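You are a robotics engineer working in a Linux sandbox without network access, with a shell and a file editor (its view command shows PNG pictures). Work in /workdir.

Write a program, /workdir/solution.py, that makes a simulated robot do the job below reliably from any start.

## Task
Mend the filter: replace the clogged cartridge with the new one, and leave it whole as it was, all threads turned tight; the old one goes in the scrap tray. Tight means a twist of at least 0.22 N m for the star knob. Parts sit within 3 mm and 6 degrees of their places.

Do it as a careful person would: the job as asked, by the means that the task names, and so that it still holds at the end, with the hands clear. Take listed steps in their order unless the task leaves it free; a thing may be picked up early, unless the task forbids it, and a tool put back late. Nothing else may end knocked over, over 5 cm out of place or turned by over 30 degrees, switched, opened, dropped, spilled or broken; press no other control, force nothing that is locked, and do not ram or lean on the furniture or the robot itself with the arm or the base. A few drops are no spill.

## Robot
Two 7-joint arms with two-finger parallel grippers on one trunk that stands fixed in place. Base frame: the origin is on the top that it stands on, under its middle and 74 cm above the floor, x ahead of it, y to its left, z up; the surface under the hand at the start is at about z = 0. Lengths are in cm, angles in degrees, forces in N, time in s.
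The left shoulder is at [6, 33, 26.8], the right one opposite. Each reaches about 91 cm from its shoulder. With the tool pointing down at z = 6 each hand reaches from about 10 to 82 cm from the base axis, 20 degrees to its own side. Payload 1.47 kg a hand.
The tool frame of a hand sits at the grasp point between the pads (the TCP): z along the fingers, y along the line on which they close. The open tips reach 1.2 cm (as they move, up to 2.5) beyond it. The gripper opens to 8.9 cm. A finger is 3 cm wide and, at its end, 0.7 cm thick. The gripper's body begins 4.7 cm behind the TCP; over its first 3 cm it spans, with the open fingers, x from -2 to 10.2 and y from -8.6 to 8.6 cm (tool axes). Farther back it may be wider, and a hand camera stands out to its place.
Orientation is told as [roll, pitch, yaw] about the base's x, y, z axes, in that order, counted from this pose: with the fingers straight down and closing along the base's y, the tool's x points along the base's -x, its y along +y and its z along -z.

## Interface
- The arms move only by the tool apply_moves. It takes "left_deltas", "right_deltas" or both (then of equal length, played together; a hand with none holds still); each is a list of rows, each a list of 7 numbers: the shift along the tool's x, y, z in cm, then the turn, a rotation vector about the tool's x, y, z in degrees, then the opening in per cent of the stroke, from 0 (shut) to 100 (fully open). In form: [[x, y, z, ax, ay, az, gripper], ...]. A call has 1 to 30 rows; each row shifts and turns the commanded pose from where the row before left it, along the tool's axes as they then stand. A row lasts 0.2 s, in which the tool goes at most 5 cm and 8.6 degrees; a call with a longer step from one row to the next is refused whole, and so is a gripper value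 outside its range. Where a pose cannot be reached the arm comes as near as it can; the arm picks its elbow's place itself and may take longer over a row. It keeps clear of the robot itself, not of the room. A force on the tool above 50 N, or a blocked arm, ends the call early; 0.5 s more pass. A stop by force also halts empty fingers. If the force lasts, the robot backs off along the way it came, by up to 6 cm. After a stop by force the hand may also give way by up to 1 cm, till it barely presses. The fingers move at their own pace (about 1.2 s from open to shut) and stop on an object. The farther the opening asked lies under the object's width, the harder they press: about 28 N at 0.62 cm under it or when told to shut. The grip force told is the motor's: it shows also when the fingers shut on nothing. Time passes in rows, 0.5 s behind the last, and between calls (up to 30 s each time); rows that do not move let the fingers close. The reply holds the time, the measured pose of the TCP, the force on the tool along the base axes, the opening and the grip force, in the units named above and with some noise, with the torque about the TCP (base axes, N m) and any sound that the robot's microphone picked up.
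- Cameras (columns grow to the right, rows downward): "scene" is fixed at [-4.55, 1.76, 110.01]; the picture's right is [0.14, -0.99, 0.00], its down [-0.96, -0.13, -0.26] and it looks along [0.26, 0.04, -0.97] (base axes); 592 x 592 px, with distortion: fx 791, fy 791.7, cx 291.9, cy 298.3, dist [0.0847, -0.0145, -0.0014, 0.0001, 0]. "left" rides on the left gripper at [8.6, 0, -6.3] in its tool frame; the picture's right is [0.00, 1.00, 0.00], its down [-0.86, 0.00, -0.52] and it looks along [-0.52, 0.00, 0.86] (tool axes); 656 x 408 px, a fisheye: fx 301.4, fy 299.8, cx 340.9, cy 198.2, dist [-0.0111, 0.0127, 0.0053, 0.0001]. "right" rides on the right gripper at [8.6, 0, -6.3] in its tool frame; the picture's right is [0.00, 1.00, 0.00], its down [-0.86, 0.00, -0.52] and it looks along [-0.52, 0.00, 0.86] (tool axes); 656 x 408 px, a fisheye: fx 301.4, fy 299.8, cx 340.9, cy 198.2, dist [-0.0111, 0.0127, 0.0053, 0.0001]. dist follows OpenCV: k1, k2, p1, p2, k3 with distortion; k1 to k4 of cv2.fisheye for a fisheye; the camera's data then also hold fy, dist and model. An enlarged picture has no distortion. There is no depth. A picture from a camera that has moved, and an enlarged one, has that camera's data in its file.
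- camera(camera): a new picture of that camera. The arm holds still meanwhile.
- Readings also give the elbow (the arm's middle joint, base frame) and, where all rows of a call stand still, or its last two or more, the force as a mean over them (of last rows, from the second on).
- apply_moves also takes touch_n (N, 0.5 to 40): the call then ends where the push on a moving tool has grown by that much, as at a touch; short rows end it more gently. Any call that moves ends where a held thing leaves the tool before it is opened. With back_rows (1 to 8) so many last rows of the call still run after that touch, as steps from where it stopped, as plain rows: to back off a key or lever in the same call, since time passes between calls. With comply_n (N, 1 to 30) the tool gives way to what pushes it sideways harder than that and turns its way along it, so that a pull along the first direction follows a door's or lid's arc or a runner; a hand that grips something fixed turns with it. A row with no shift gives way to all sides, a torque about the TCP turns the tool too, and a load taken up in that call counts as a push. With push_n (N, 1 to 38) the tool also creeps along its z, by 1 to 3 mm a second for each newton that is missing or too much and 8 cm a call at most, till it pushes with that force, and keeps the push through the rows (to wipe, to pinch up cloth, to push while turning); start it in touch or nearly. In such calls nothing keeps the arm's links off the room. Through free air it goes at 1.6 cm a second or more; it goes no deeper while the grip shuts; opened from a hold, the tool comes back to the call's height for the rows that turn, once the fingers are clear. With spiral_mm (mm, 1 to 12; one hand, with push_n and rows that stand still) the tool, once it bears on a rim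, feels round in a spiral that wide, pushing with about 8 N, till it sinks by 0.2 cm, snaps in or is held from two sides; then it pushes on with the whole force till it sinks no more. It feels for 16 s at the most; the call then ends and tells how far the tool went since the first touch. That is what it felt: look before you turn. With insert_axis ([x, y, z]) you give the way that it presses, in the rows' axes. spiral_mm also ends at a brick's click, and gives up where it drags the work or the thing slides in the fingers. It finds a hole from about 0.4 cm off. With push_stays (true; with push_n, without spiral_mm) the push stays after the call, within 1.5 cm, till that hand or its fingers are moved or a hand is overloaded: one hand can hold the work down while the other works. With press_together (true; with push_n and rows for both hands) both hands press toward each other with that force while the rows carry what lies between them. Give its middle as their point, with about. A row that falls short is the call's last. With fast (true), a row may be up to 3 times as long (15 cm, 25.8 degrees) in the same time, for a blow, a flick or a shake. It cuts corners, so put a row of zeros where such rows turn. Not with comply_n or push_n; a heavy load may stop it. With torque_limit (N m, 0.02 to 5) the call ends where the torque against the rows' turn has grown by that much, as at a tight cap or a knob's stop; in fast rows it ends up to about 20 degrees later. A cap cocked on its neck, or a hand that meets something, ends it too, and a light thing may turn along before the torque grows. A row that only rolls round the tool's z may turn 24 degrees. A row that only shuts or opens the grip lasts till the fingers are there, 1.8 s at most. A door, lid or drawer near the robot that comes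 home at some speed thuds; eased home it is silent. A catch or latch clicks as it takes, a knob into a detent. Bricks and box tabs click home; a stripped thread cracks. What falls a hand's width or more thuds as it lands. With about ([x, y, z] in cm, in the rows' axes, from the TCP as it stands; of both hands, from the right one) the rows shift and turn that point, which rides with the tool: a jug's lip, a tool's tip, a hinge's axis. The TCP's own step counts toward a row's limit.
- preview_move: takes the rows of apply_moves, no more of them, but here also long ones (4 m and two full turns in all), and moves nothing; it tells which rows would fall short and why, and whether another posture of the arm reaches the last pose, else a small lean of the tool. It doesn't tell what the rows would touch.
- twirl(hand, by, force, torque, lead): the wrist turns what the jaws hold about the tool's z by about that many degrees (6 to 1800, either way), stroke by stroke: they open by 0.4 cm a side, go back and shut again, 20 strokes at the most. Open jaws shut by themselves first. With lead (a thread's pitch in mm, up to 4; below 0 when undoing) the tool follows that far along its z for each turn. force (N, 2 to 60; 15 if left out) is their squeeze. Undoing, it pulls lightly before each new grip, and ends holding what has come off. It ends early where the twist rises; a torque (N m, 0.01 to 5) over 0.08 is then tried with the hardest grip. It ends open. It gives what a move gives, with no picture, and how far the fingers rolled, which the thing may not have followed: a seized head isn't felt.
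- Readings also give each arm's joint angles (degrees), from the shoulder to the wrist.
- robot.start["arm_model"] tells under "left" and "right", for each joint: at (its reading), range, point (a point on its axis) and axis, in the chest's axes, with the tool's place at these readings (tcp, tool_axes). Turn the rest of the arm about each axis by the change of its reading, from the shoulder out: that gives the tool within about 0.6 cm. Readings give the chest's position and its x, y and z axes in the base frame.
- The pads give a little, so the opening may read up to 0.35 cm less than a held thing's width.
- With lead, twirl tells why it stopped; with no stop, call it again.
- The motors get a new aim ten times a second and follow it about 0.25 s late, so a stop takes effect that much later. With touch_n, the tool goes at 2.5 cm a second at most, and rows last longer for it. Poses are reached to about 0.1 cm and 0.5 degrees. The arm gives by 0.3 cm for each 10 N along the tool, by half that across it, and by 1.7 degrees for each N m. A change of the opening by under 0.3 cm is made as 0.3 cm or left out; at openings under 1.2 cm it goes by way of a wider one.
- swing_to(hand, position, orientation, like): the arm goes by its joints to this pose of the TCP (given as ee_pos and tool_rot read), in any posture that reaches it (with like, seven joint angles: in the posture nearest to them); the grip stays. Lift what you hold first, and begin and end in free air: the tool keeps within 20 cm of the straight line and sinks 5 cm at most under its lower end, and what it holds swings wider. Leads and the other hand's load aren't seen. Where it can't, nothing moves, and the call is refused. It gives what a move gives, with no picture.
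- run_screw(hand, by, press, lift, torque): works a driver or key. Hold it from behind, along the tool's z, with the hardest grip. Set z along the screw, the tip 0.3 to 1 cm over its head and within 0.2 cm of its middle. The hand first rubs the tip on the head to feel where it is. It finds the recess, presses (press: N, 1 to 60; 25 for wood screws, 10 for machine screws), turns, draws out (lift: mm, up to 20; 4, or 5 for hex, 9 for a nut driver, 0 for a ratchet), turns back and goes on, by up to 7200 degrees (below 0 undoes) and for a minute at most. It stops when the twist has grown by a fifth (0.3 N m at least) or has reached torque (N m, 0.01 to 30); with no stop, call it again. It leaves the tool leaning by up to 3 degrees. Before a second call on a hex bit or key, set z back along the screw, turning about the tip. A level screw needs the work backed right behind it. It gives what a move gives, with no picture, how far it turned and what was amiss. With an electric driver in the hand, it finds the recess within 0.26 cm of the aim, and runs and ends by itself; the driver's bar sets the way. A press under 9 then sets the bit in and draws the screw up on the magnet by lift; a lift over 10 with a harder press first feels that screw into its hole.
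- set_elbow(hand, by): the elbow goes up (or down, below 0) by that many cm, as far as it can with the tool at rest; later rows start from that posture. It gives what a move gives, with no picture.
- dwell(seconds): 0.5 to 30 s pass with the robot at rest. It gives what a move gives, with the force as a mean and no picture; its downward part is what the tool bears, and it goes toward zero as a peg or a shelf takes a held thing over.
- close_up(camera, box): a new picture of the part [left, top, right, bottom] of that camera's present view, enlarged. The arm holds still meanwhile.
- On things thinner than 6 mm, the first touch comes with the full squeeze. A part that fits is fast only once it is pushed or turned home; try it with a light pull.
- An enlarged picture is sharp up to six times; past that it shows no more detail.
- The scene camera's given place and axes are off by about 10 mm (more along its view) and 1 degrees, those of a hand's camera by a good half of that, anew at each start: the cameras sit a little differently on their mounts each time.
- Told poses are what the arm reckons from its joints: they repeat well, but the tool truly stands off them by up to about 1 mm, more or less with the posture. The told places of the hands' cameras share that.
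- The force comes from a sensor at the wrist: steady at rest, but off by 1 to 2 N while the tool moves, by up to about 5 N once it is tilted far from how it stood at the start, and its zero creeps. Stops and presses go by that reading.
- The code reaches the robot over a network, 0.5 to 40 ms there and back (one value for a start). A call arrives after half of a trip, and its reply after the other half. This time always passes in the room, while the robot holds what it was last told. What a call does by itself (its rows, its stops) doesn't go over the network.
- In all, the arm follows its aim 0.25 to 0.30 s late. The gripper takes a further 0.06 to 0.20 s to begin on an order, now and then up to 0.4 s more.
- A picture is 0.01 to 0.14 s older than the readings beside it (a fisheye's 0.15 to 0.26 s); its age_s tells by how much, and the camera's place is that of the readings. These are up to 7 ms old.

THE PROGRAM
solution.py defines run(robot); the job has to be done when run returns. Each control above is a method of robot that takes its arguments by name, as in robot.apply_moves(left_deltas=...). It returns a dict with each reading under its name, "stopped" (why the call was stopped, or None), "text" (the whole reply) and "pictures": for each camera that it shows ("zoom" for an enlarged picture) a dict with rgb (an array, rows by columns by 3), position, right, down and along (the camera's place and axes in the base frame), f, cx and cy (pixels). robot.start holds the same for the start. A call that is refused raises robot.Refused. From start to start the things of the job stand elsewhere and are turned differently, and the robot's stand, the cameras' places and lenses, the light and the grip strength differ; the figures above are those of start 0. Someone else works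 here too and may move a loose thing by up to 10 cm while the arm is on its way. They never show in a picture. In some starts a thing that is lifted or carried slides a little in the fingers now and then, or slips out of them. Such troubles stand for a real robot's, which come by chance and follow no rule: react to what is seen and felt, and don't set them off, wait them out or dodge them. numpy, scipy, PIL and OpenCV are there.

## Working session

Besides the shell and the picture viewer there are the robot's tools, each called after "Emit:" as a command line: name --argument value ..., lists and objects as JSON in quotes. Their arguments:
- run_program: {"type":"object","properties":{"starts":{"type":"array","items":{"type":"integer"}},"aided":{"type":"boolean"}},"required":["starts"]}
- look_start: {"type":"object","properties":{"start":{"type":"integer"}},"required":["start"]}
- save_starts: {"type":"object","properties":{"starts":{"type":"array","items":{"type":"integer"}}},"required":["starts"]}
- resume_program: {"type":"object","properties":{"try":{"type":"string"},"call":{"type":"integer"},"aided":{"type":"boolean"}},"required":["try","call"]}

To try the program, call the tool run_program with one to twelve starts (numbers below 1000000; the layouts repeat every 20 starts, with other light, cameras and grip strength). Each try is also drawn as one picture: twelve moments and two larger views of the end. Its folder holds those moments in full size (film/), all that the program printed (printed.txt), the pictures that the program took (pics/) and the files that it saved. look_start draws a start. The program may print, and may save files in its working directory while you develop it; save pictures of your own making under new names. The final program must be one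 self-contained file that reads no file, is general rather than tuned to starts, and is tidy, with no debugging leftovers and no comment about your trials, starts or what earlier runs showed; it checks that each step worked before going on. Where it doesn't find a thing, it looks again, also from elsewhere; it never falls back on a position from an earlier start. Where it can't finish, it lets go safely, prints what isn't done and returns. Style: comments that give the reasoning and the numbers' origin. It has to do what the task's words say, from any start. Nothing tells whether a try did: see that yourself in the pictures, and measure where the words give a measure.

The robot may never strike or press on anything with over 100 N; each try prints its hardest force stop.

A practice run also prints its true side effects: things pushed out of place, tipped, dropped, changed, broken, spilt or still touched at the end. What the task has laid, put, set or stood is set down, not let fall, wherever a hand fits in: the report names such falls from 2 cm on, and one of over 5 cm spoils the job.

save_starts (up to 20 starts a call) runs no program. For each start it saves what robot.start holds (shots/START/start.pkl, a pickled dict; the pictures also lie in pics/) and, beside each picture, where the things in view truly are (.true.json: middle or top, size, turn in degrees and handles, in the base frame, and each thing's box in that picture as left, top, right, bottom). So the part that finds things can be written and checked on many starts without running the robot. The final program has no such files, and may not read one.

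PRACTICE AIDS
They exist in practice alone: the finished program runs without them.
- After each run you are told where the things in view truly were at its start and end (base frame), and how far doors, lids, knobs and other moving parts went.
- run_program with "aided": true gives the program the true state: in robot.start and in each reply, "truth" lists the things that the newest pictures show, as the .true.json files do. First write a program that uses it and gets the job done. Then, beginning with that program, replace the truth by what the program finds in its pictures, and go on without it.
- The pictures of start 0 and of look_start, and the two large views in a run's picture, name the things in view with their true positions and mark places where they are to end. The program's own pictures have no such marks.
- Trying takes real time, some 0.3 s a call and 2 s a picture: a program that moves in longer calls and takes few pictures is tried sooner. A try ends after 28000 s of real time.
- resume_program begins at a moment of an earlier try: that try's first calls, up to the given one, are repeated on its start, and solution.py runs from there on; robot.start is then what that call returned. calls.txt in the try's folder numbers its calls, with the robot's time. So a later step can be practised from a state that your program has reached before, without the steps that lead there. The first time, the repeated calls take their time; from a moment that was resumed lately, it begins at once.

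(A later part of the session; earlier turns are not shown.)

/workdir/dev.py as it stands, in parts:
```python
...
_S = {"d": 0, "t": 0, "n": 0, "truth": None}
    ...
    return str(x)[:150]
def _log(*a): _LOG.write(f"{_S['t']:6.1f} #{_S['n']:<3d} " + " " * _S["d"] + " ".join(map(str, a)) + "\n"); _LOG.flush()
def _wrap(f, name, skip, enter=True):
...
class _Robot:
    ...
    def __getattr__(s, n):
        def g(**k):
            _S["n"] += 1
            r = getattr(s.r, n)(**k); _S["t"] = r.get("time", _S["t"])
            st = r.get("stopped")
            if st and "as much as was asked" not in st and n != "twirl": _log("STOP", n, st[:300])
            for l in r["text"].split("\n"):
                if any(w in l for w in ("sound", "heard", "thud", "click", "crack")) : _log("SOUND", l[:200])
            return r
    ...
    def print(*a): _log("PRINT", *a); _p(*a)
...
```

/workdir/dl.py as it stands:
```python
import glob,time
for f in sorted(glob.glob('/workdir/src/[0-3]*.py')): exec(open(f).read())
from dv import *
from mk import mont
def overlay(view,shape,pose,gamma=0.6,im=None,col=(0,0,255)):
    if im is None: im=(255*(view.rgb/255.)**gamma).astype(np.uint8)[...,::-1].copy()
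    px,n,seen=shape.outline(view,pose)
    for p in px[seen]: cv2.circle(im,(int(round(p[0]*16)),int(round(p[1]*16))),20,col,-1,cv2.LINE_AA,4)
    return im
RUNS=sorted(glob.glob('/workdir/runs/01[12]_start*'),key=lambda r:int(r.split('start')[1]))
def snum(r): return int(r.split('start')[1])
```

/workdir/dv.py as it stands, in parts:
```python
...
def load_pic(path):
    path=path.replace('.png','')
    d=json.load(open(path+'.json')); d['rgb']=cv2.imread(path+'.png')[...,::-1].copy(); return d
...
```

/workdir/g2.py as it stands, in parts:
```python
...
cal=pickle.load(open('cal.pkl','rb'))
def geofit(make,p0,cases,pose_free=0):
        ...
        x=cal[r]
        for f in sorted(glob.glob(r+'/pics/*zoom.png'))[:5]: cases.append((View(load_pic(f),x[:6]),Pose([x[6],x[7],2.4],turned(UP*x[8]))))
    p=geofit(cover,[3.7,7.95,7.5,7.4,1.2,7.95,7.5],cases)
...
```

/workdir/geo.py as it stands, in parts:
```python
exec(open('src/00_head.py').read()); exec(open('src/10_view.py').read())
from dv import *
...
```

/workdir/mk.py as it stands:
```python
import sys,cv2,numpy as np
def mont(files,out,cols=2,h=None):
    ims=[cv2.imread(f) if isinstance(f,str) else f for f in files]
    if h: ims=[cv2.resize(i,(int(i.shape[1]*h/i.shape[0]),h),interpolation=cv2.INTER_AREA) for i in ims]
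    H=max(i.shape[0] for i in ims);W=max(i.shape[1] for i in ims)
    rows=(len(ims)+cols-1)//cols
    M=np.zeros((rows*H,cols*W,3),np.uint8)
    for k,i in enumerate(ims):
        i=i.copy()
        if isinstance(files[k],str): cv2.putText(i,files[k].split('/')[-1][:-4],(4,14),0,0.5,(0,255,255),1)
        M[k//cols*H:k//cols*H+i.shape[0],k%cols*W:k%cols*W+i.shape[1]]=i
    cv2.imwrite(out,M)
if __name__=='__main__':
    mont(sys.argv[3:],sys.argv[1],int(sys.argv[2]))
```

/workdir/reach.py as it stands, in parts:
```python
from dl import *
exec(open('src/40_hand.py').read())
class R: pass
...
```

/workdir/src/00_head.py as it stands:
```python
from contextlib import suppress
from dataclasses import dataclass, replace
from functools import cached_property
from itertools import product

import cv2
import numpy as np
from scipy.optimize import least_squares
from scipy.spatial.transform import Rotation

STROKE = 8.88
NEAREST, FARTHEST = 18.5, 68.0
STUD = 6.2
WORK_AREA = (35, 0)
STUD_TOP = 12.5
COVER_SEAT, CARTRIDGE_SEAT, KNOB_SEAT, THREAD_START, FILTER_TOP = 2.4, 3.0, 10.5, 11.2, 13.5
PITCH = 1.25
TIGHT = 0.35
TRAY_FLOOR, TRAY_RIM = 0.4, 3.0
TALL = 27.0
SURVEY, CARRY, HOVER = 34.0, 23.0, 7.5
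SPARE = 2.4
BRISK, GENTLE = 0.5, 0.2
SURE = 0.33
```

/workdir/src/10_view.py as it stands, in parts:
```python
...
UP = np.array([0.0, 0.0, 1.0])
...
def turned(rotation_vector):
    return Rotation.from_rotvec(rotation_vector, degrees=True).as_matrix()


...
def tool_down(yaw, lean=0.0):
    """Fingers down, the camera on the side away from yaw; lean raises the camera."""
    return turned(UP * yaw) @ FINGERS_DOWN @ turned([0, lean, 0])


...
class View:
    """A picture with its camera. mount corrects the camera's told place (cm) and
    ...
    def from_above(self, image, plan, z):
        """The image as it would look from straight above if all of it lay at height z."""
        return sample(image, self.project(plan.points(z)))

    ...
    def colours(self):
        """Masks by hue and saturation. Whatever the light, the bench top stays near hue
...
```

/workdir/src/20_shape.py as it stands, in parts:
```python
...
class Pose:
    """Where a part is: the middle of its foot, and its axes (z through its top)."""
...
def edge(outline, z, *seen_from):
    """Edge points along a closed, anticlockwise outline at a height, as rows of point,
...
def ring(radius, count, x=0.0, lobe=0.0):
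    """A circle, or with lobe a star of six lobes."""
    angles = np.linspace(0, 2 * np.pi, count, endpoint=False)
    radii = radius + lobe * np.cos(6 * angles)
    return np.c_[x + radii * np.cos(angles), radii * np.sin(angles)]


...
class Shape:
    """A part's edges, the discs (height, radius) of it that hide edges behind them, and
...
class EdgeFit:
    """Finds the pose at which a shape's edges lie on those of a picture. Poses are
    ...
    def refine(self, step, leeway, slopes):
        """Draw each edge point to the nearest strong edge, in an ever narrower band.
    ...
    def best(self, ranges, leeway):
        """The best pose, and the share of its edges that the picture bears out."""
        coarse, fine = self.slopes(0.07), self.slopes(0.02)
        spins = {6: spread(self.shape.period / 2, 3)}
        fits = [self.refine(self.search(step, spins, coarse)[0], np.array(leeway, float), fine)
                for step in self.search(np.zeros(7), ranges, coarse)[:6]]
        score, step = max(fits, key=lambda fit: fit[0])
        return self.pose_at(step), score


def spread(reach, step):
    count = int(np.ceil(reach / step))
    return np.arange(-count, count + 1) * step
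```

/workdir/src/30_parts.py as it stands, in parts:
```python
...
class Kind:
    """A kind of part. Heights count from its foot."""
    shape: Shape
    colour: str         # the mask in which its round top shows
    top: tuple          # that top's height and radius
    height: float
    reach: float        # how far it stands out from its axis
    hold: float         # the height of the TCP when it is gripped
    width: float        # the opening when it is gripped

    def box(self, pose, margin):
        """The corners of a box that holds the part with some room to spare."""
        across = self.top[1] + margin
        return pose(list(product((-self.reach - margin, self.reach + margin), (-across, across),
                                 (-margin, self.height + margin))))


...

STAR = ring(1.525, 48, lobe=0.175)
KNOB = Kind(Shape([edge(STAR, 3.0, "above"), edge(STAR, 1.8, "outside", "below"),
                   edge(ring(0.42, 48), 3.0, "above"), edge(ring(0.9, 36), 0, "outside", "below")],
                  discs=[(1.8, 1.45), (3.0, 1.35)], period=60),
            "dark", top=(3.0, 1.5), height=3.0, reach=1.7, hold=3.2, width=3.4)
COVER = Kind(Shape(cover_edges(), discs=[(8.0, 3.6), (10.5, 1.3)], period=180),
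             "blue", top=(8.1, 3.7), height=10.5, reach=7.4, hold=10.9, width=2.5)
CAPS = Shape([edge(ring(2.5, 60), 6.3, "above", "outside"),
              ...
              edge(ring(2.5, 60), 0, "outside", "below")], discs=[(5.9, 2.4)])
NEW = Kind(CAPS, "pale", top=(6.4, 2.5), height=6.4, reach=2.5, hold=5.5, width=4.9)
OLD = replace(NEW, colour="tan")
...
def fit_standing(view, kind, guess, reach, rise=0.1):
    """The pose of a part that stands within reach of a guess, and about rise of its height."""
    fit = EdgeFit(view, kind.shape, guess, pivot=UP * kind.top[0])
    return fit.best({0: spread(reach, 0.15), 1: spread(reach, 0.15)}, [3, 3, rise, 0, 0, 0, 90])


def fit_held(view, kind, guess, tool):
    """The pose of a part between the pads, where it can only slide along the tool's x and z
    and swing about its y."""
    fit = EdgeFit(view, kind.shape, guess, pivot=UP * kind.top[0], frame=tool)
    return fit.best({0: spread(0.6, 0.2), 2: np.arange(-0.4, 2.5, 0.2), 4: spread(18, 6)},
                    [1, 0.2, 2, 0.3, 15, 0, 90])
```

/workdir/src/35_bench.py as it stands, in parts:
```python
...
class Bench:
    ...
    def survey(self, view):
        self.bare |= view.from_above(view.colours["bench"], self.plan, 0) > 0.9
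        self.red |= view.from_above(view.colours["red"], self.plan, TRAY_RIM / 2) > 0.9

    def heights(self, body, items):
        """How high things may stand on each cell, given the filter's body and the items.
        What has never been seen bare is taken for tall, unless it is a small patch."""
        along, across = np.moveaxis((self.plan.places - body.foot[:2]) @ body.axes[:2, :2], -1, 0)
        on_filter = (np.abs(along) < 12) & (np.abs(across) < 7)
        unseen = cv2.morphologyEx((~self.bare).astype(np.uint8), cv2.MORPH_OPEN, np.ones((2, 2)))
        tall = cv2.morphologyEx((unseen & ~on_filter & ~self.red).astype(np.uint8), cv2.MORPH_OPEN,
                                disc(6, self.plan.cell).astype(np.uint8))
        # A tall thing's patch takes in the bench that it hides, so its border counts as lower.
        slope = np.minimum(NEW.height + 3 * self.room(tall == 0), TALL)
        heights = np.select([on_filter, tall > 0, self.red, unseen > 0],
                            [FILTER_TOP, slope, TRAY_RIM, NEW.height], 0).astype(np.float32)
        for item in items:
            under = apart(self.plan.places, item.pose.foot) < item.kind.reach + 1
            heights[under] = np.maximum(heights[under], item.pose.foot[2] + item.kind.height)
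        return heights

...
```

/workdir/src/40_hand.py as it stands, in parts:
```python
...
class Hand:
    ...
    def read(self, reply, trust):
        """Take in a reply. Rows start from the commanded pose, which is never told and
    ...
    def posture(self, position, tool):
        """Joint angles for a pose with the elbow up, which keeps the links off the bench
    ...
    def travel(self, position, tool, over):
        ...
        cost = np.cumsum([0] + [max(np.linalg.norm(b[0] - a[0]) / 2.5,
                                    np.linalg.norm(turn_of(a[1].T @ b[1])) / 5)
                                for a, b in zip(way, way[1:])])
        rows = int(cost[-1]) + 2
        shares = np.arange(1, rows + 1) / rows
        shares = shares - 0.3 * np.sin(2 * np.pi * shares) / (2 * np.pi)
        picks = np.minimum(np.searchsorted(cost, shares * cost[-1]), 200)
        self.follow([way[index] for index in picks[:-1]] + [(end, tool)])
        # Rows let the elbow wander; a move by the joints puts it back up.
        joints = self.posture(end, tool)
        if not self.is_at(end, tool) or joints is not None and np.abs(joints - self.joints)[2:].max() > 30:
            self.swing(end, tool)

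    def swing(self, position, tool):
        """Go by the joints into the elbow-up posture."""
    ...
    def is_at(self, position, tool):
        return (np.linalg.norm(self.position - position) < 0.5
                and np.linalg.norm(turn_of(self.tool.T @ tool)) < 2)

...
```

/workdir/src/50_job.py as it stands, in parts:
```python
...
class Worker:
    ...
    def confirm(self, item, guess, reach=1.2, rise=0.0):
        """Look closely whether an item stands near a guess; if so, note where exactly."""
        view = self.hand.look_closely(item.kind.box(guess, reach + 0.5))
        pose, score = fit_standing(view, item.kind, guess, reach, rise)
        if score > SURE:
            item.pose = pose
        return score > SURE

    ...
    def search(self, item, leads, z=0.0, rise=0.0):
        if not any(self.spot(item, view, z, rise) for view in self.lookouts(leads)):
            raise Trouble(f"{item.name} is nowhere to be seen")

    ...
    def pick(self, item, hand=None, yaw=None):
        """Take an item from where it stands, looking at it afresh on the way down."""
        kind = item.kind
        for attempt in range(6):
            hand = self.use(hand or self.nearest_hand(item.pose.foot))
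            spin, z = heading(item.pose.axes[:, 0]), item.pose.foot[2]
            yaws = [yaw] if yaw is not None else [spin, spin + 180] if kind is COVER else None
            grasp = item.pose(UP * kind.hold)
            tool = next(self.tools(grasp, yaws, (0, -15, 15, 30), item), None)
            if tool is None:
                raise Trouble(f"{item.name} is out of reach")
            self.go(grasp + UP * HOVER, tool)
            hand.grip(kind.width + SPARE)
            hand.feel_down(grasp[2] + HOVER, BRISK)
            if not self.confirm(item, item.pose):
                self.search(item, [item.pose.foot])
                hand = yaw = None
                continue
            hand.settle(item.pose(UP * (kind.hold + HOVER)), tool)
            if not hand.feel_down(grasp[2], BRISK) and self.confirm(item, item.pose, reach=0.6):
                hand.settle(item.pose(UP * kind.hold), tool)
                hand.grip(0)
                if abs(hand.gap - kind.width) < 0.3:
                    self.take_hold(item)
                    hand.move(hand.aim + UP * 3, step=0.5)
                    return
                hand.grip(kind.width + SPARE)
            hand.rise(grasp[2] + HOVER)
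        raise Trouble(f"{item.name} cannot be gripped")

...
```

```bash
cd /workdir; cat > g3.py <<'E'
from g2 import *
def star(r,l,l2,l3,n=72):
    a=np.linspace(0,2*np.pi,n,endpoint=False); R=r+l*np.cos(6*a)+l2*np.cos(12*a)+l3*np.cos(18*a); return np.c_[R*np.cos(a),R*np.sin(a)]
def knob(p):
    r,l,l2,l3,zt,zb,rh,zh,rb,r2=p
    S=star(r,l,l2,l3)
    return Shape([edge(S,zt,'inside'),edge(star(r2,l,l2,l3),3.0,'outside'),edge(S,zb,'outside'),edge(ring(rh,36),zh,'above'),edge(ring(rb,36),0,'outside')],[(1.8,1.45),(2.8,1.35)],60)
cases=[]
for r in RUNS[::2]:
    x=cal[r]
    for f in sorted(glob.glob(r+'/pics/*zoom.png'))[:5]:
        v=View(load_pic(f),x[:6])
        for e in(-1,1):
            P=Pose([x[6],x[7],10.5],turned(UP*x[8])); cases.append((v,Pose(P([e*6.2,0,0]),P.axes)))
p=geofit(knob,[1.58,0.18,0,0,2.95,1.8,0.43,3.0,0.9,1.5],cases)
p=geofit(knob,p,cases)
x=np.array([-0.07,-0.53,-0.97,0.02,-0.3,-0.21])
v=View(load_pic('runs/013_start0/pics/103_zoom.png'),x)
v2=View(load_pic('runs/013_start0/pics/133_zoom.png'),x); pose,sc=EdgeFit(v2,knob(p),Pose([44.8,33.9,0]),UP*3).best({0:spread(.5,.15),1:spread(.5,.15)},[3,3,1,0,0,0,90]); print(pose.foot,sc)
v3=View(load_pic('runs/013_start0/pics/128_zoom.png'),x); pose3,sc=EdgeFit(v3,knob(p),Pose([44.8,33.9,0.1]),UP*3).best({0:spread(.5,.15),1:spread(.5,.15)},[3,3,1,3,3,0,90]); print(pose3.foot,pose3.tilt,sc)
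mont([overlay(v,knob(p),Pose([29.04,5.81,10.5],turned(UP*90)),0.5)[100:560,100:560],overlay(v2,knob(p),pose,0.5)[100:560,100:560],overlay(v3,knob(p),pose3,0.5)[150:610,100:560]],'v/a.png',3)
E
python g3.py; for s in 1 17; do echo == $s; cut -c1-170 runs/013_start$s/log.txt | sed 's/fit_standing(\([a-z]*\), P[^)]*)/fs \1/; s/tilt 0.0 //g; s/feel_down/fd/; s/ rolled $//' | grep -v "fit_held" > /tmp/l$s; done; grep -n -A14 "seat_new" /tmp/l1; grep -A32 "unscrew(1)" /tmp/l17
```

```text
[1.586e+00 1.930e-01 1.000e-03 2.000e-03 2.982e+00 1.670e+00 4.210e-01
 3.020e+00 9.250e-01 1.584e+00] med res 0.006
[1.586e+00 1.930e-01 1.000e-03 2.000e-03 2.982e+00 1.669e+00 4.210e-01
 3.020e+00 9.250e-01 1.584e+00] med res 0.006
== 1
== 17
125: 766.8 #258 seat_new()
126- 766.8 #258  pick(new)
127- 775.6 #262   fd(13.00, 0.50) -> True [57.47, -9.52, 13.27] gap 7.33
128- 776.7 #264   fs pale -> (P[58.77, -9.34, 0.0] spin 3.6, 0.36) 
129- 779.2 #266   fd(5.50, 0.50) -> True [58.68, -9.26, 12.6] gap 7.33
130- 791.0 #272   fd(13.00, 0.50) -> False [58.86, -9.35, 13.11] gap 7.33
131- 792.0 #274   fs pale -> (P[58.69, -8.59, 0.0] spin 2.4, 0.39) 
132- 799.6 #279   fd(5.50, 0.50) -> True [58.68, -8.6, 6.82] gap 7.33
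133- 809.8 #285   fd(13.00, 0.50) -> False [58.71, -8.57, 12.97] gap 7.33
134- 810.9 #287   fs pale -> (P[58.65, -7.72, 0.0] spin 2.4, 0.39) 
135- 815.5 #289   fd(5.50, 0.50) -> True [58.66, -7.79, 6.81] gap 7.33
136- 826.6 #295   fd(13.00, 0.50) -> False [58.69, -7.7, 12.98] gap 7.33
137- 827.6 #297   fs pale -> (P[58.54, -7.61, 0.0] spin 7.5, 0.38) 
138- 833.2 #300   fd(5.50, 0.50) -> True [58.52, -7.61, 6.83] gap 7.33
139- 843.4 #306   fd(13.00, 0.50) -> False [58.54, -7.59, 12.99] gap 7.33
--
146: 867.4 #321 !! seat_new Trouble the new cartridge cannot be gripped
147- 867.4 #321 PRINT Stopped: the new cartridge cannot be gripped. Not done: seat the new cartridge; put the cover on; screw the first knob on; screw the second knob on; che
148- 867.4 #321 park(right)
149- 873.0 #323  swing([14.27, -63.91, 38.0], tool(105)) -> None [14.21, -63.93, 38.04] gap 7.33
150- 873.0 #323 END cpu 21.115746847
 434.1 #139 unscrew(1)
 444.5 #146  fs dark -> (P[23.9, -8.8, 11.05] spin 29.8, 0.84) 
 448.1 #147  fd(14.25, 0.50) -> False [23.94, -9.16, 14.15] gap 4.96
 522.1 #152  twirl(-1800, torque=0.80) ->  [23.97, -9.26, 14.64] gap 5.08 rolled -890.0
 586.1 #153  twirl(-1800, torque=0.80) ->  [23.99, -9.2, 14.94] gap 5.08 rolled -720.0
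 648.8 #154  twirl(-1800, torque=0.80) -> it has come off its thread and is still held [23.97, -9.29, 15.66] gap 3.4 rolled -720.0
 648.8 #154 set_aside()
 661.3 #158  swing([25.02, 14.99, 23.0], tool(-112)) -> None [25.04, 15.02, 23.08] gap 3.4
 664.4 #163  check_load() -> True held P[0.13, -0.1, 3.69] tilt 0.5 spin -119.3 lean 0.3 gap 3.4
 671.5 #165   STOP apply_moves stopped in row 29 (right hand): the held thing left the tool; the commanded pose is now the measured one
 671.5 #165  !! fd Slipped 
 671.5 #165 !! set_aside Slipped 
 674.3 #167 search(star, ([25.13, 14.88, 9.03]))
 674.3 #167  park(right)
 680.9 #169   swing([14.29, -63.92, 38.0], tool(105)) -> None [14.27, -63.93, 37.97] gap 8.88
 688.8 #171  swing([25.13, 14.88, 34.0], tool(137)) -> None [25.14, 14.86, 33.94] gap 8.88
 690.9 #175  fs dark -> (P[29.41, 27.61, 0.0] spin 18.1, 0.56) 
 690.9 #175 pick(star)
 704.4 #179  fd(10.70, 0.50) -> False [29.39, 27.57, 10.71] gap 5.8
 705.4 #181  fs dark -> (P[29.56, 28.88, 0.0] spin 20.9, 0.27) 
 705.4 #181  search(star, ([29.41, 27.61, 0.0]))
 714.8 #187   fs dark -> (P[2.28, 16.87, 0.0] spin 11.1, 0.42) 
 727.2 #191  fd(10.70, 0.50) -> False [2.3, 16.89, 10.64] gap 5.8
 728.2 #193  fs dark -> (P[1.24, 17.48, 0.0] spin 18.9, 0.24) 
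 728.2 #193  search(star, ([2.28, 16.87, 0.0]))
 735.2 #199   fs dark -> (P[-0.57, 33.17, 0.0] spin 30.2, 0.45) 
 742.3 #201  !! swing Trouble the left arm cannot get to [-1. 33. 23.]: it found no way there; nothing moved
 742.3 #201 !! pick Trouble the left arm cannot get to [-1. 33. 23.]: it found no way there; nothing moved
 742.3 #201 PRINT Stopped: the left arm cannot get to [-1. 33. 23.]: it found no way there; nothing moved. Not done: take the second knob off; take the cover off; put the
 742.3 #201 park(left)
 748.1 #203  swing([14.29, 63.9, 38.0], tool(-105)) -> None [14.28, 63.91, 37.97] gap 5.8
 748.1 #203 END cpu 16.443710525Traceback (most recent call last):
  File "/workdir/g3.py", line 18, in <module>
    v=View(load_pic('runs/013_start0/pics/103_zoom.png'),x)
           ~~~~~~~~^^^^^^^^^^^^^^^^^^^^^^^^^^^^^^^^^^^^^
  File "/workdir/dv.py", line 4, in load_pic
    d=json.load(open(path+'.json')); d['rgb']=cv2.imread(path+'.png')[...,::-1].copy(); return d
                ~~~~^^^^^^^^^^^^^^
FileNotFoundError: [Errno 2] No such file or directory: 'runs/013_start0/pics/103_zoom.json'
```

View /workdir/v/a.png

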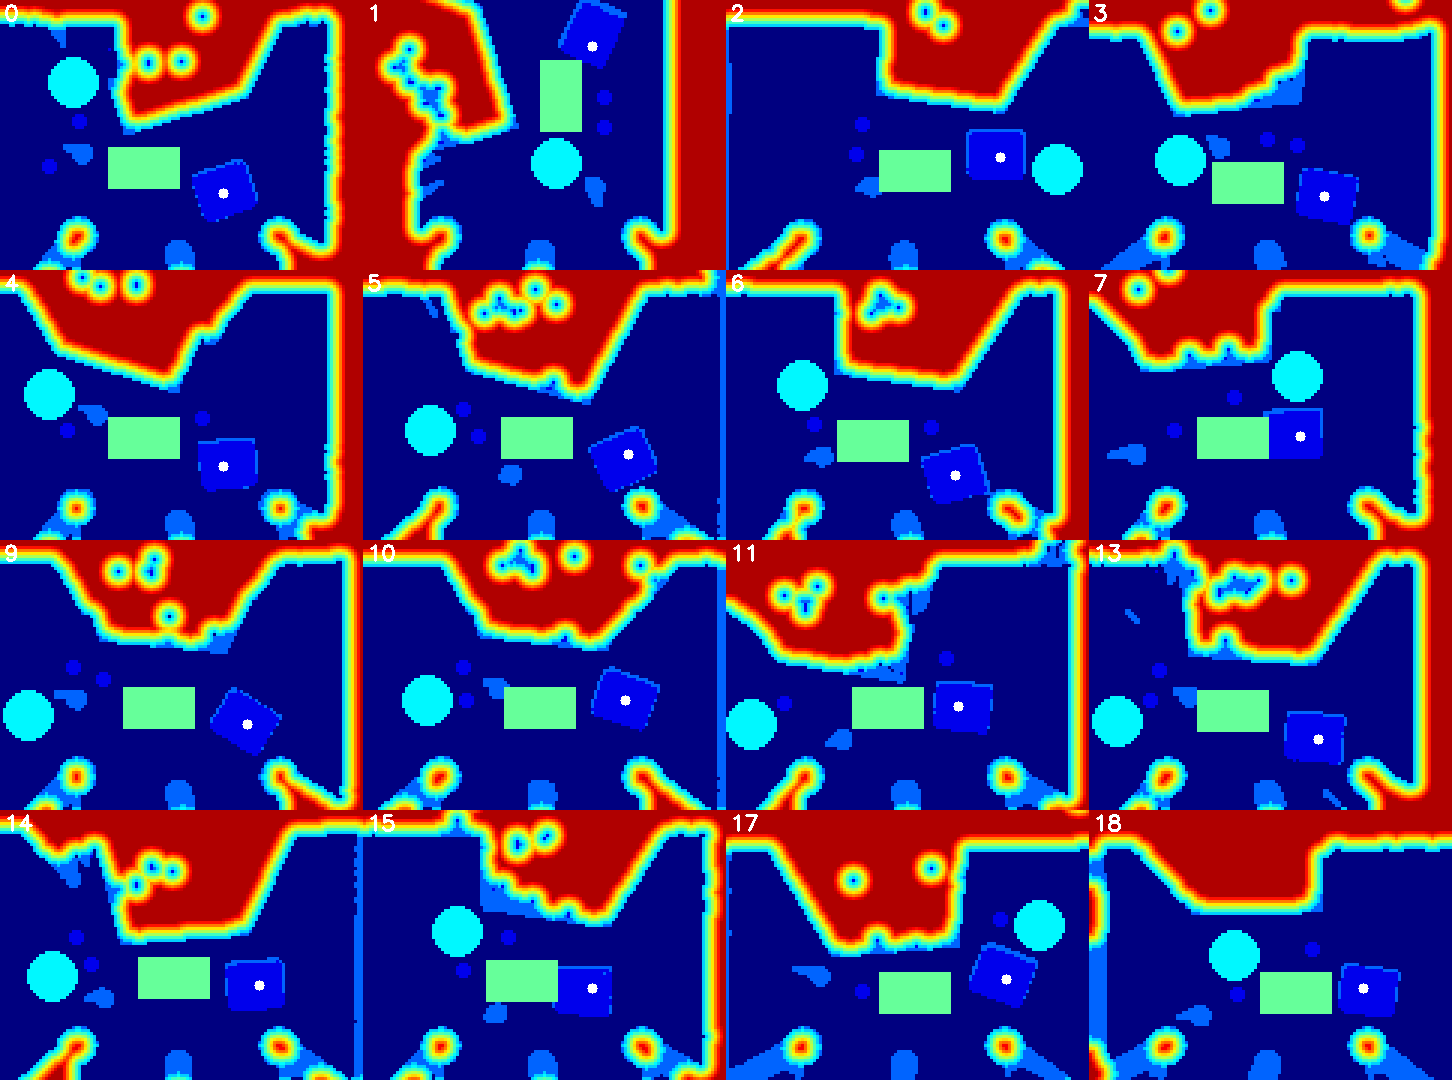

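```bash
cd /workdir; ls runs/013_start17/pics/*.png | xargs -n1 basename| tail -14 | tr '\n' ' '; tail -45 runs/013_start17/calls.txt | head -22 | tr '\n' ';'; ls runs/013_start17/ runs/013_start17/film; grep -n "swing" /tmp/l17 /tmp/l1 | cut -c1-100 | head -30
```

```text
155_zoom.png 162_zoom.png 167_zoom.png 175_zoom.png 192_right.png 195_zoom.png 206_left.png 208_zoom.png 214_zoom.png 218_left.png 220_zoom.png 227_zoom.png 231_left.png 233_zoom.png 158 661.3 s swing_to;159 662.3 s dwell;160 662.3 s camera;161 663.3 s apply_moves;162 664.4 s dwell;163 664.4 s close_up;164 665.5 s apply_moves;165 671.5 s apply_moves;166 673.5 s apply_moves;167 674.3 s apply_moves;168 677.4 s apply_moves;169 680.9 s swing_to;170 686.9 s apply_moves;171 688.8 s swing_to;172 689.8 s dwell;173 689.9 s camera;174 690.9 s dwell;175 690.9 s close_up;176 696.6 s apply_moves;177 698.0 s apply_moves;178 698.8 s apply_moves;179 704.4 s apply_moves;runs/013_start17/:
calls.txt
film
film.png
log.txt
pics
printed.txt
solution.py

runs/013_start17/film:
00_0s.png
01_14s.png
02_48s.png
03_74s.png
04_90s.png
05_114s.png
06_146s.png
07_176s.png
08_272s.png
09_419s.png
10_649s.png
11_748s.png
/tmp/l17:2:   3.7 #1    swing([14.29, 63.9, 38.0], tool(-105)) -> None [14.26, 63.87, 38.04] gap 8.8
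/tmp/l17:4:   7.2 #2    swing([14.29, -63.92, 38.0], tool(105)) -> None [14.25, -63.99, 38.03] gap 8
/tmp/l17:6:  17.3 #6    swing([22.6, -3.6, 34.0], tool(-119)) -> None [22.58, -3.6, 33.93] gap 8.88
/tmp/l17:21:  76.9 #41   swing([23.89, -2.97, 34.0], tool(104)) -> None [23.89, -2.98, 34.02] gap 8.
/tmp/l17:26:  96.8 #53   swing([23.89, -2.97, 34.0], tool(14)) -> None [23.9, -2.96, 34.04] gap 8.88
/tmp/l17:29: 101.3 #56   swing([14.29, -63.92, 38.0], tool(105)) -> None [14.23, -63.94, 38.02] gap 
/tmp/l17:31: 111.7 #59   swing([23.89, -2.97, 34.0], tool(136)) -> None [23.93, -2.96, 33.97] gap 8.
/tmp/l17:50: 180.8 #98    swing([14.29, 63.9, 38.0], tool(-105)) -> None [14.3, 63.93, 37.96] gap 8.
/tmp/l17:51: 192.0 #101  swing([23.9, 3.23, 23.0], tool(-90)) -> None [23.92, 3.27, 23.02] gap 8.88
/tmp/l17:76: 661.3 #158  swing([25.02, 14.99, 23.0], tool(-112)) -> None [25.04, 15.02, 23.08] gap 3
/tmp/l17:83: 680.9 #169   swing([14.29, -63.92, 38.0], tool(105)) -> None [14.27, -63.93, 37.97] gap
/tmp/l17:84: 688.8 #171  swing([25.13, 14.88, 34.0], tool(137)) -> None [25.14, 14.86, 33.94] gap 8.
/tmp/l17:95: 742.3 #201  !! swing Trouble the left arm cannot get to [-1. 33. 23.]: it found no way 
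/tmp/l17:99: 748.1 #203  swing([14.29, 63.9, 38.0], tool(-105)) -> None [14.28, 63.91, 37.97] gap 5.
/tmp/l1:2:   3.6 #1    swing([14.27, 63.91, 38.0], tool(-105)) -> None [14.2, 63.88, 38.02] gap 8.88
/tmp/l1:4:   7.1 #2    swing([14.27, -63.91, 38.0], tool(105)) -> None [14.26, -63.92, 38.02] gap 8.
/tmp/l1:6:  15.9 #5    swing([51.0, -6.8, 34.0], tool(-150)) -> None [51.04, -6.81, 33.99] gap 8.88
/tmp/l1:27:  91.9 #51   swing([14.27, -63.91, 38.0], tool(105)) -> None [14.22, -63.85, 38.02] gap 8
/tmp/l1:29: 103.6 #54   swing([53.11, -5.9, 34.0], tool(160)) -> None [53.15, -5.96, 33.94] gap 8.88
/tmp/l1:48: 179.7 #95    swing([14.27, 63.91, 38.0], tool(-105)) -> None [14.22, 63.9, 37.97] gap 8.
/tmp/l1:49: 189.0 #97   swing([46.91, -5.9, 29.5], tool(-180)) -> None [46.93, -5.91, 29.5] gap 8.88
/tmp/l1:56: 397.9 #114  swing([53.0, -22.0, 23.0], tool(133)) -> None [52.99, -21.98, 23.0] gap 3.28
/tmp/l1:88: 664.9 #176   swing([53.11, -5.9, 23.0], tool(-180)) -> None [53.11, -5.92, 23.02] gap 5.
/tmp/l1:149: 873.0 #323  swing([14.27, -63.91, 38.0], tool(105)) -> None [14.21, -63.93, 38.04] gap 
```

```bash
cd /workdir; python -c "
from mk import mont
import cv2
P='runs/013_start17/pics/'
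mont([P+'195_zoom.png',P+'206_left.png',P+'208_zoom.png',P+'214_zoom.png'],'v/a.png',4,h=330)
i=cv2.imread('v/a.png'); import numpy as np
w=i.shape[1]//4; cv2.imwrite('v/a.png',np.hstack([i[:,:330],i[:,w:2*w],i[:,2*w:2*w+330],i[:,3*w:3*w+330]]))"
```

```text
(no output)
```

View /workdir/v/a.png

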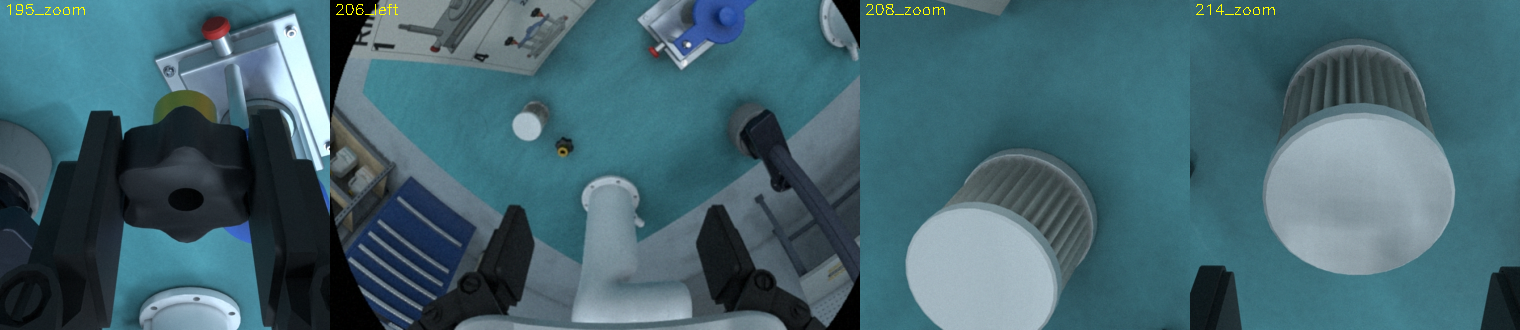

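```bash
cd /workdir; python - <<'E'
s=open('src/30_parts.py').read()
s=s.replace("STAR = ring(1.525, 48, lobe=0.175)","STAR = ring(1.586, 60, lobe=0.193)")
s=s.replace('''edge(STAR, 1.8, "outside", "below"),
                   edge(ring(0.42, 48), 3.0, "above"), edge(ring(0.9, 36), 0, "outside", "below")],
                  discs=[(1.8, 1.45), (3.0, 1.35)], period=60),
            "dark", top=(3.0, 1.5), height=3.0, reach=1.7, hold=3.2, width=3.4)''','''edge(STAR, 1.68, "outside", "below"),
                   edge(ring(0.42, 36), 3.0, "above"), edge(ring(0.925, 36), 0, "outside", "below")],
                  discs=[(1.68, 1.5), (3.0, 1.38)], period=60),
            "dark", top=(3.0, 1.5), height=3.0, reach=1.8, hold=2.8, width=3.4, sure=0.66)''')
s=s.replace("hold=10.9, width=2.5)","hold=10.8, width=2.5, sure=0.36)").replace("hold=5.5, width=4.9)","hold=5.5, width=4.9, sure=0.6)")
s=s.replace('''    width: float        # the opening when it is gripped
''','''    width: float        # the opening when it is gripped
    sure: float         # the share of its edges that a picture must bear out
''')
s=s.replace("[3, 3, rise, 0, 0, 0, 90]","[3, 3, rise, 0, 0, 0]").replace("[1, 0.2, 2, 0.3, 15, 0, 90]","[1, 0.2, 2, 0.3, 15, 0]")
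open('src/30_parts.py','w').write(s)
s=open('src/20_shape.py').read()
s=s.replace('''        spins = {6: spread(self.shape.period / 2, 3)}
        fits = [self.refine(self.search(step, spins, coarse)[0], np.array(leeway, float), fine)
                for step in self.search(np.zeros(7), ranges, coarse)[:6]]
''','''        spins, leeway = {6: spread(self.shape.period / 2, 3)}, np.r_[leeway, self.shape.period]
        fits = [self.refine(self.search(step, spins, coarse)[0], leeway, fine)
                for step in [np.zeros(7), *self.search(np.zeros(7), ranges, coarse)[:8]]]
''')
open('src/20_shape.py','w').write(s)
s=open('src/50_job.py').read()
s=s.replace('''        if score > SURE:
            item.pose = pose
        return score > SURE''','''        if score > item.kind.sure:
            item.pose = pose
        return score > item.kind.sure''').replace("score > SURE","score > kind.sure")
open('src/50_job.py','w').write(s)
s=open('src/35_bench.py').read()
s=s.replace('''        self.bare |= view.from_above(view.colours["bench"], self.plan, 0) > 0.9
        self.red |= view.from_above(view.colours["red"], self.plan, TRAY_RIM / 2) > 0.9
''','''        """Specks of the right colour, as on the leaflet, do not count."""
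        for seen, colour, z in ((self.bare, "bench", 0), (self.red, "red", TRAY_RIM / 2)):
            share = view.from_above(view.colours[colour], self.plan, z)
            seen |= cv2.morphologyEx(share, cv2.MORPH_OPEN, np.ones((4, 4))) > 0.9
''').replace("np.ones((4, 4))","np.ones((5, 5))")
s=s.replace('''        unseen = cv2.morphologyEx((~self.bare).astype(np.uint8), cv2.MORPH_OPEN, np.ones((2, 2)))''','''        unseen = cv2.morphologyEx((~self.bare).astype(np.uint8), cv2.MORPH_OPEN, np.ones((3, 3)))''')
open('src/35_bench.py','w').write(s)
s=open('src/40_hand.py').read()
s=s.replace('''        # Rows let the elbow wander; a move by the joints puts it back up.
        joints = self.posture(end, tool)
        if not self.is_at(end, tool) or joints is not None and np.abs(joints - self.joints)[2:].max() > 30:
            self.swing(end, tool)
''','''        if self.is_at(end, tool) and abs(self.joints[2]) > 20:  # rows let the elbow sag sideways
            self.read(self.robot.set_elbow(hand=self.side, by=20), trust=0.3)
        if not self.is_at(end, tool) or np.abs(self.joints[[2, 4]]).max() > 60:
            self.swing(end, tool)
''')
open('src/40_hand.py','w').write(s)
s=open('src/00_head.py').read().replace("SURE = 0.33\n","")
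open('src/00_head.py','w').write(s)
s=open('dev.py').read()
s=s.replace('''            st = r.get("stopped")''','''            if n in ("camera", "close_up"): _S["p"] = _S.get("p", 2) + 1
            if n == "set_elbow": _log("elbow", r[k["hand"] + "_joint angles"])
            st = r.get("stopped")''').replace("#{_S['n']:<3d} ","#{_S['n']:<3d} p{_S.get('p',2):<3d} ")
open('dev.py','w').write(s)
E
cat > lg <<'E'
#!/bin/bash
# compact log view: lg RUN_DIR
sed 's/fit_standing(\([a-z]*\), P[^)]*)/fs \1/; s/tilt 0.0 //g; s/feel_down/fd/; s/ rolled $//; s/fit_held() -> (P[^)]*, \([0-9.]*\))/fh \1/; s/ -> None//; s/   */  /g' /workdir/runs/$1/log.txt | cut -c1-${2:-170}
E
chmod +x lg; cat > t3.py <<'E'
from dl import *
x=np.array([-0.07,-0.53,-0.97,0.02,-0.3,-0.21])
P=sorted(glob.glob('runs/013_start0/pics/*zoom.png'))
for f in P[14:22]:
    v=View(load_pic(f),x); c=v.position+v.axes[2]*(v.position[2]-1)/-v.axes[2][2]
    print(f[-12:],v.position.round(1))
for f,g in ((P[14],[29,5.8,10.5]),(P[18],[44.8,33.9,0])):
    v=View(load_pic(f),x); p,s=fit_standing(v,KNOB,Pose(g),0.5,1); print(p.foot,s)
v=View(load_pic(P[17]),x); p,s=fit_held(v,KNOB,Pose([44.7,33.9,0.5]),tool_down(-178.5)); print(p.foot,p.tilt,s)
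E
python t3.py; python t2.py | head -3; ./build.sh
```

```text
126_zoom.png [29.2 -3.8 28.1]
142_zoom.png [54.7 34.3 29.8]
148_zoom.png [54.1 34.3 13.6]
155_zoom.png [54.1 34.2 10.9]
160_zoom.png [54.2 34.3 18.4]
168_zoom.png [29.2  8.7 28.1]
185_zoom.png [ 40.9 -13.6  29.8]
190_zoom.png [ 40.4 -13.3  12.7]
[29.05114477  5.76375868 10.57499953] 0.8733670407322245
[4.48642741e+01 3.39265707e+01 4.34378554e-02] 0.8919152416573454
[4.48706007e+01 3.39628250e+01 2.95010272e-02] 1.5691402895262172 0.8909718907622287
0 left ([45.0, 33.0], 0, (0.0), (13.5)) ([30.0, 44.0], 0, (0.0), (13.5)) ([43.0, 46.0], 0, (0.0), (13.5)) [ 21. -14.] [21.6, -13.9, 1.5]
1 right ([53.0, -20.0], -60, (0.0), (13.5)) ([43.0, -20.0], -80, (0.0), (13.5)) ([31.0, -5.0], 0, (0.0), (13.5)) [ 70. -16.] None
2 right ([33.0, 17.0], 0, (0.0), (13.5)) ([43.0, 14.0], 0, (0.0), (13.5)) ([29.0, -51.0], 0, (0.0), (13.5)) [ 33. -31.] [33.7, -29.1, 1.5]
1288 solution.py
```

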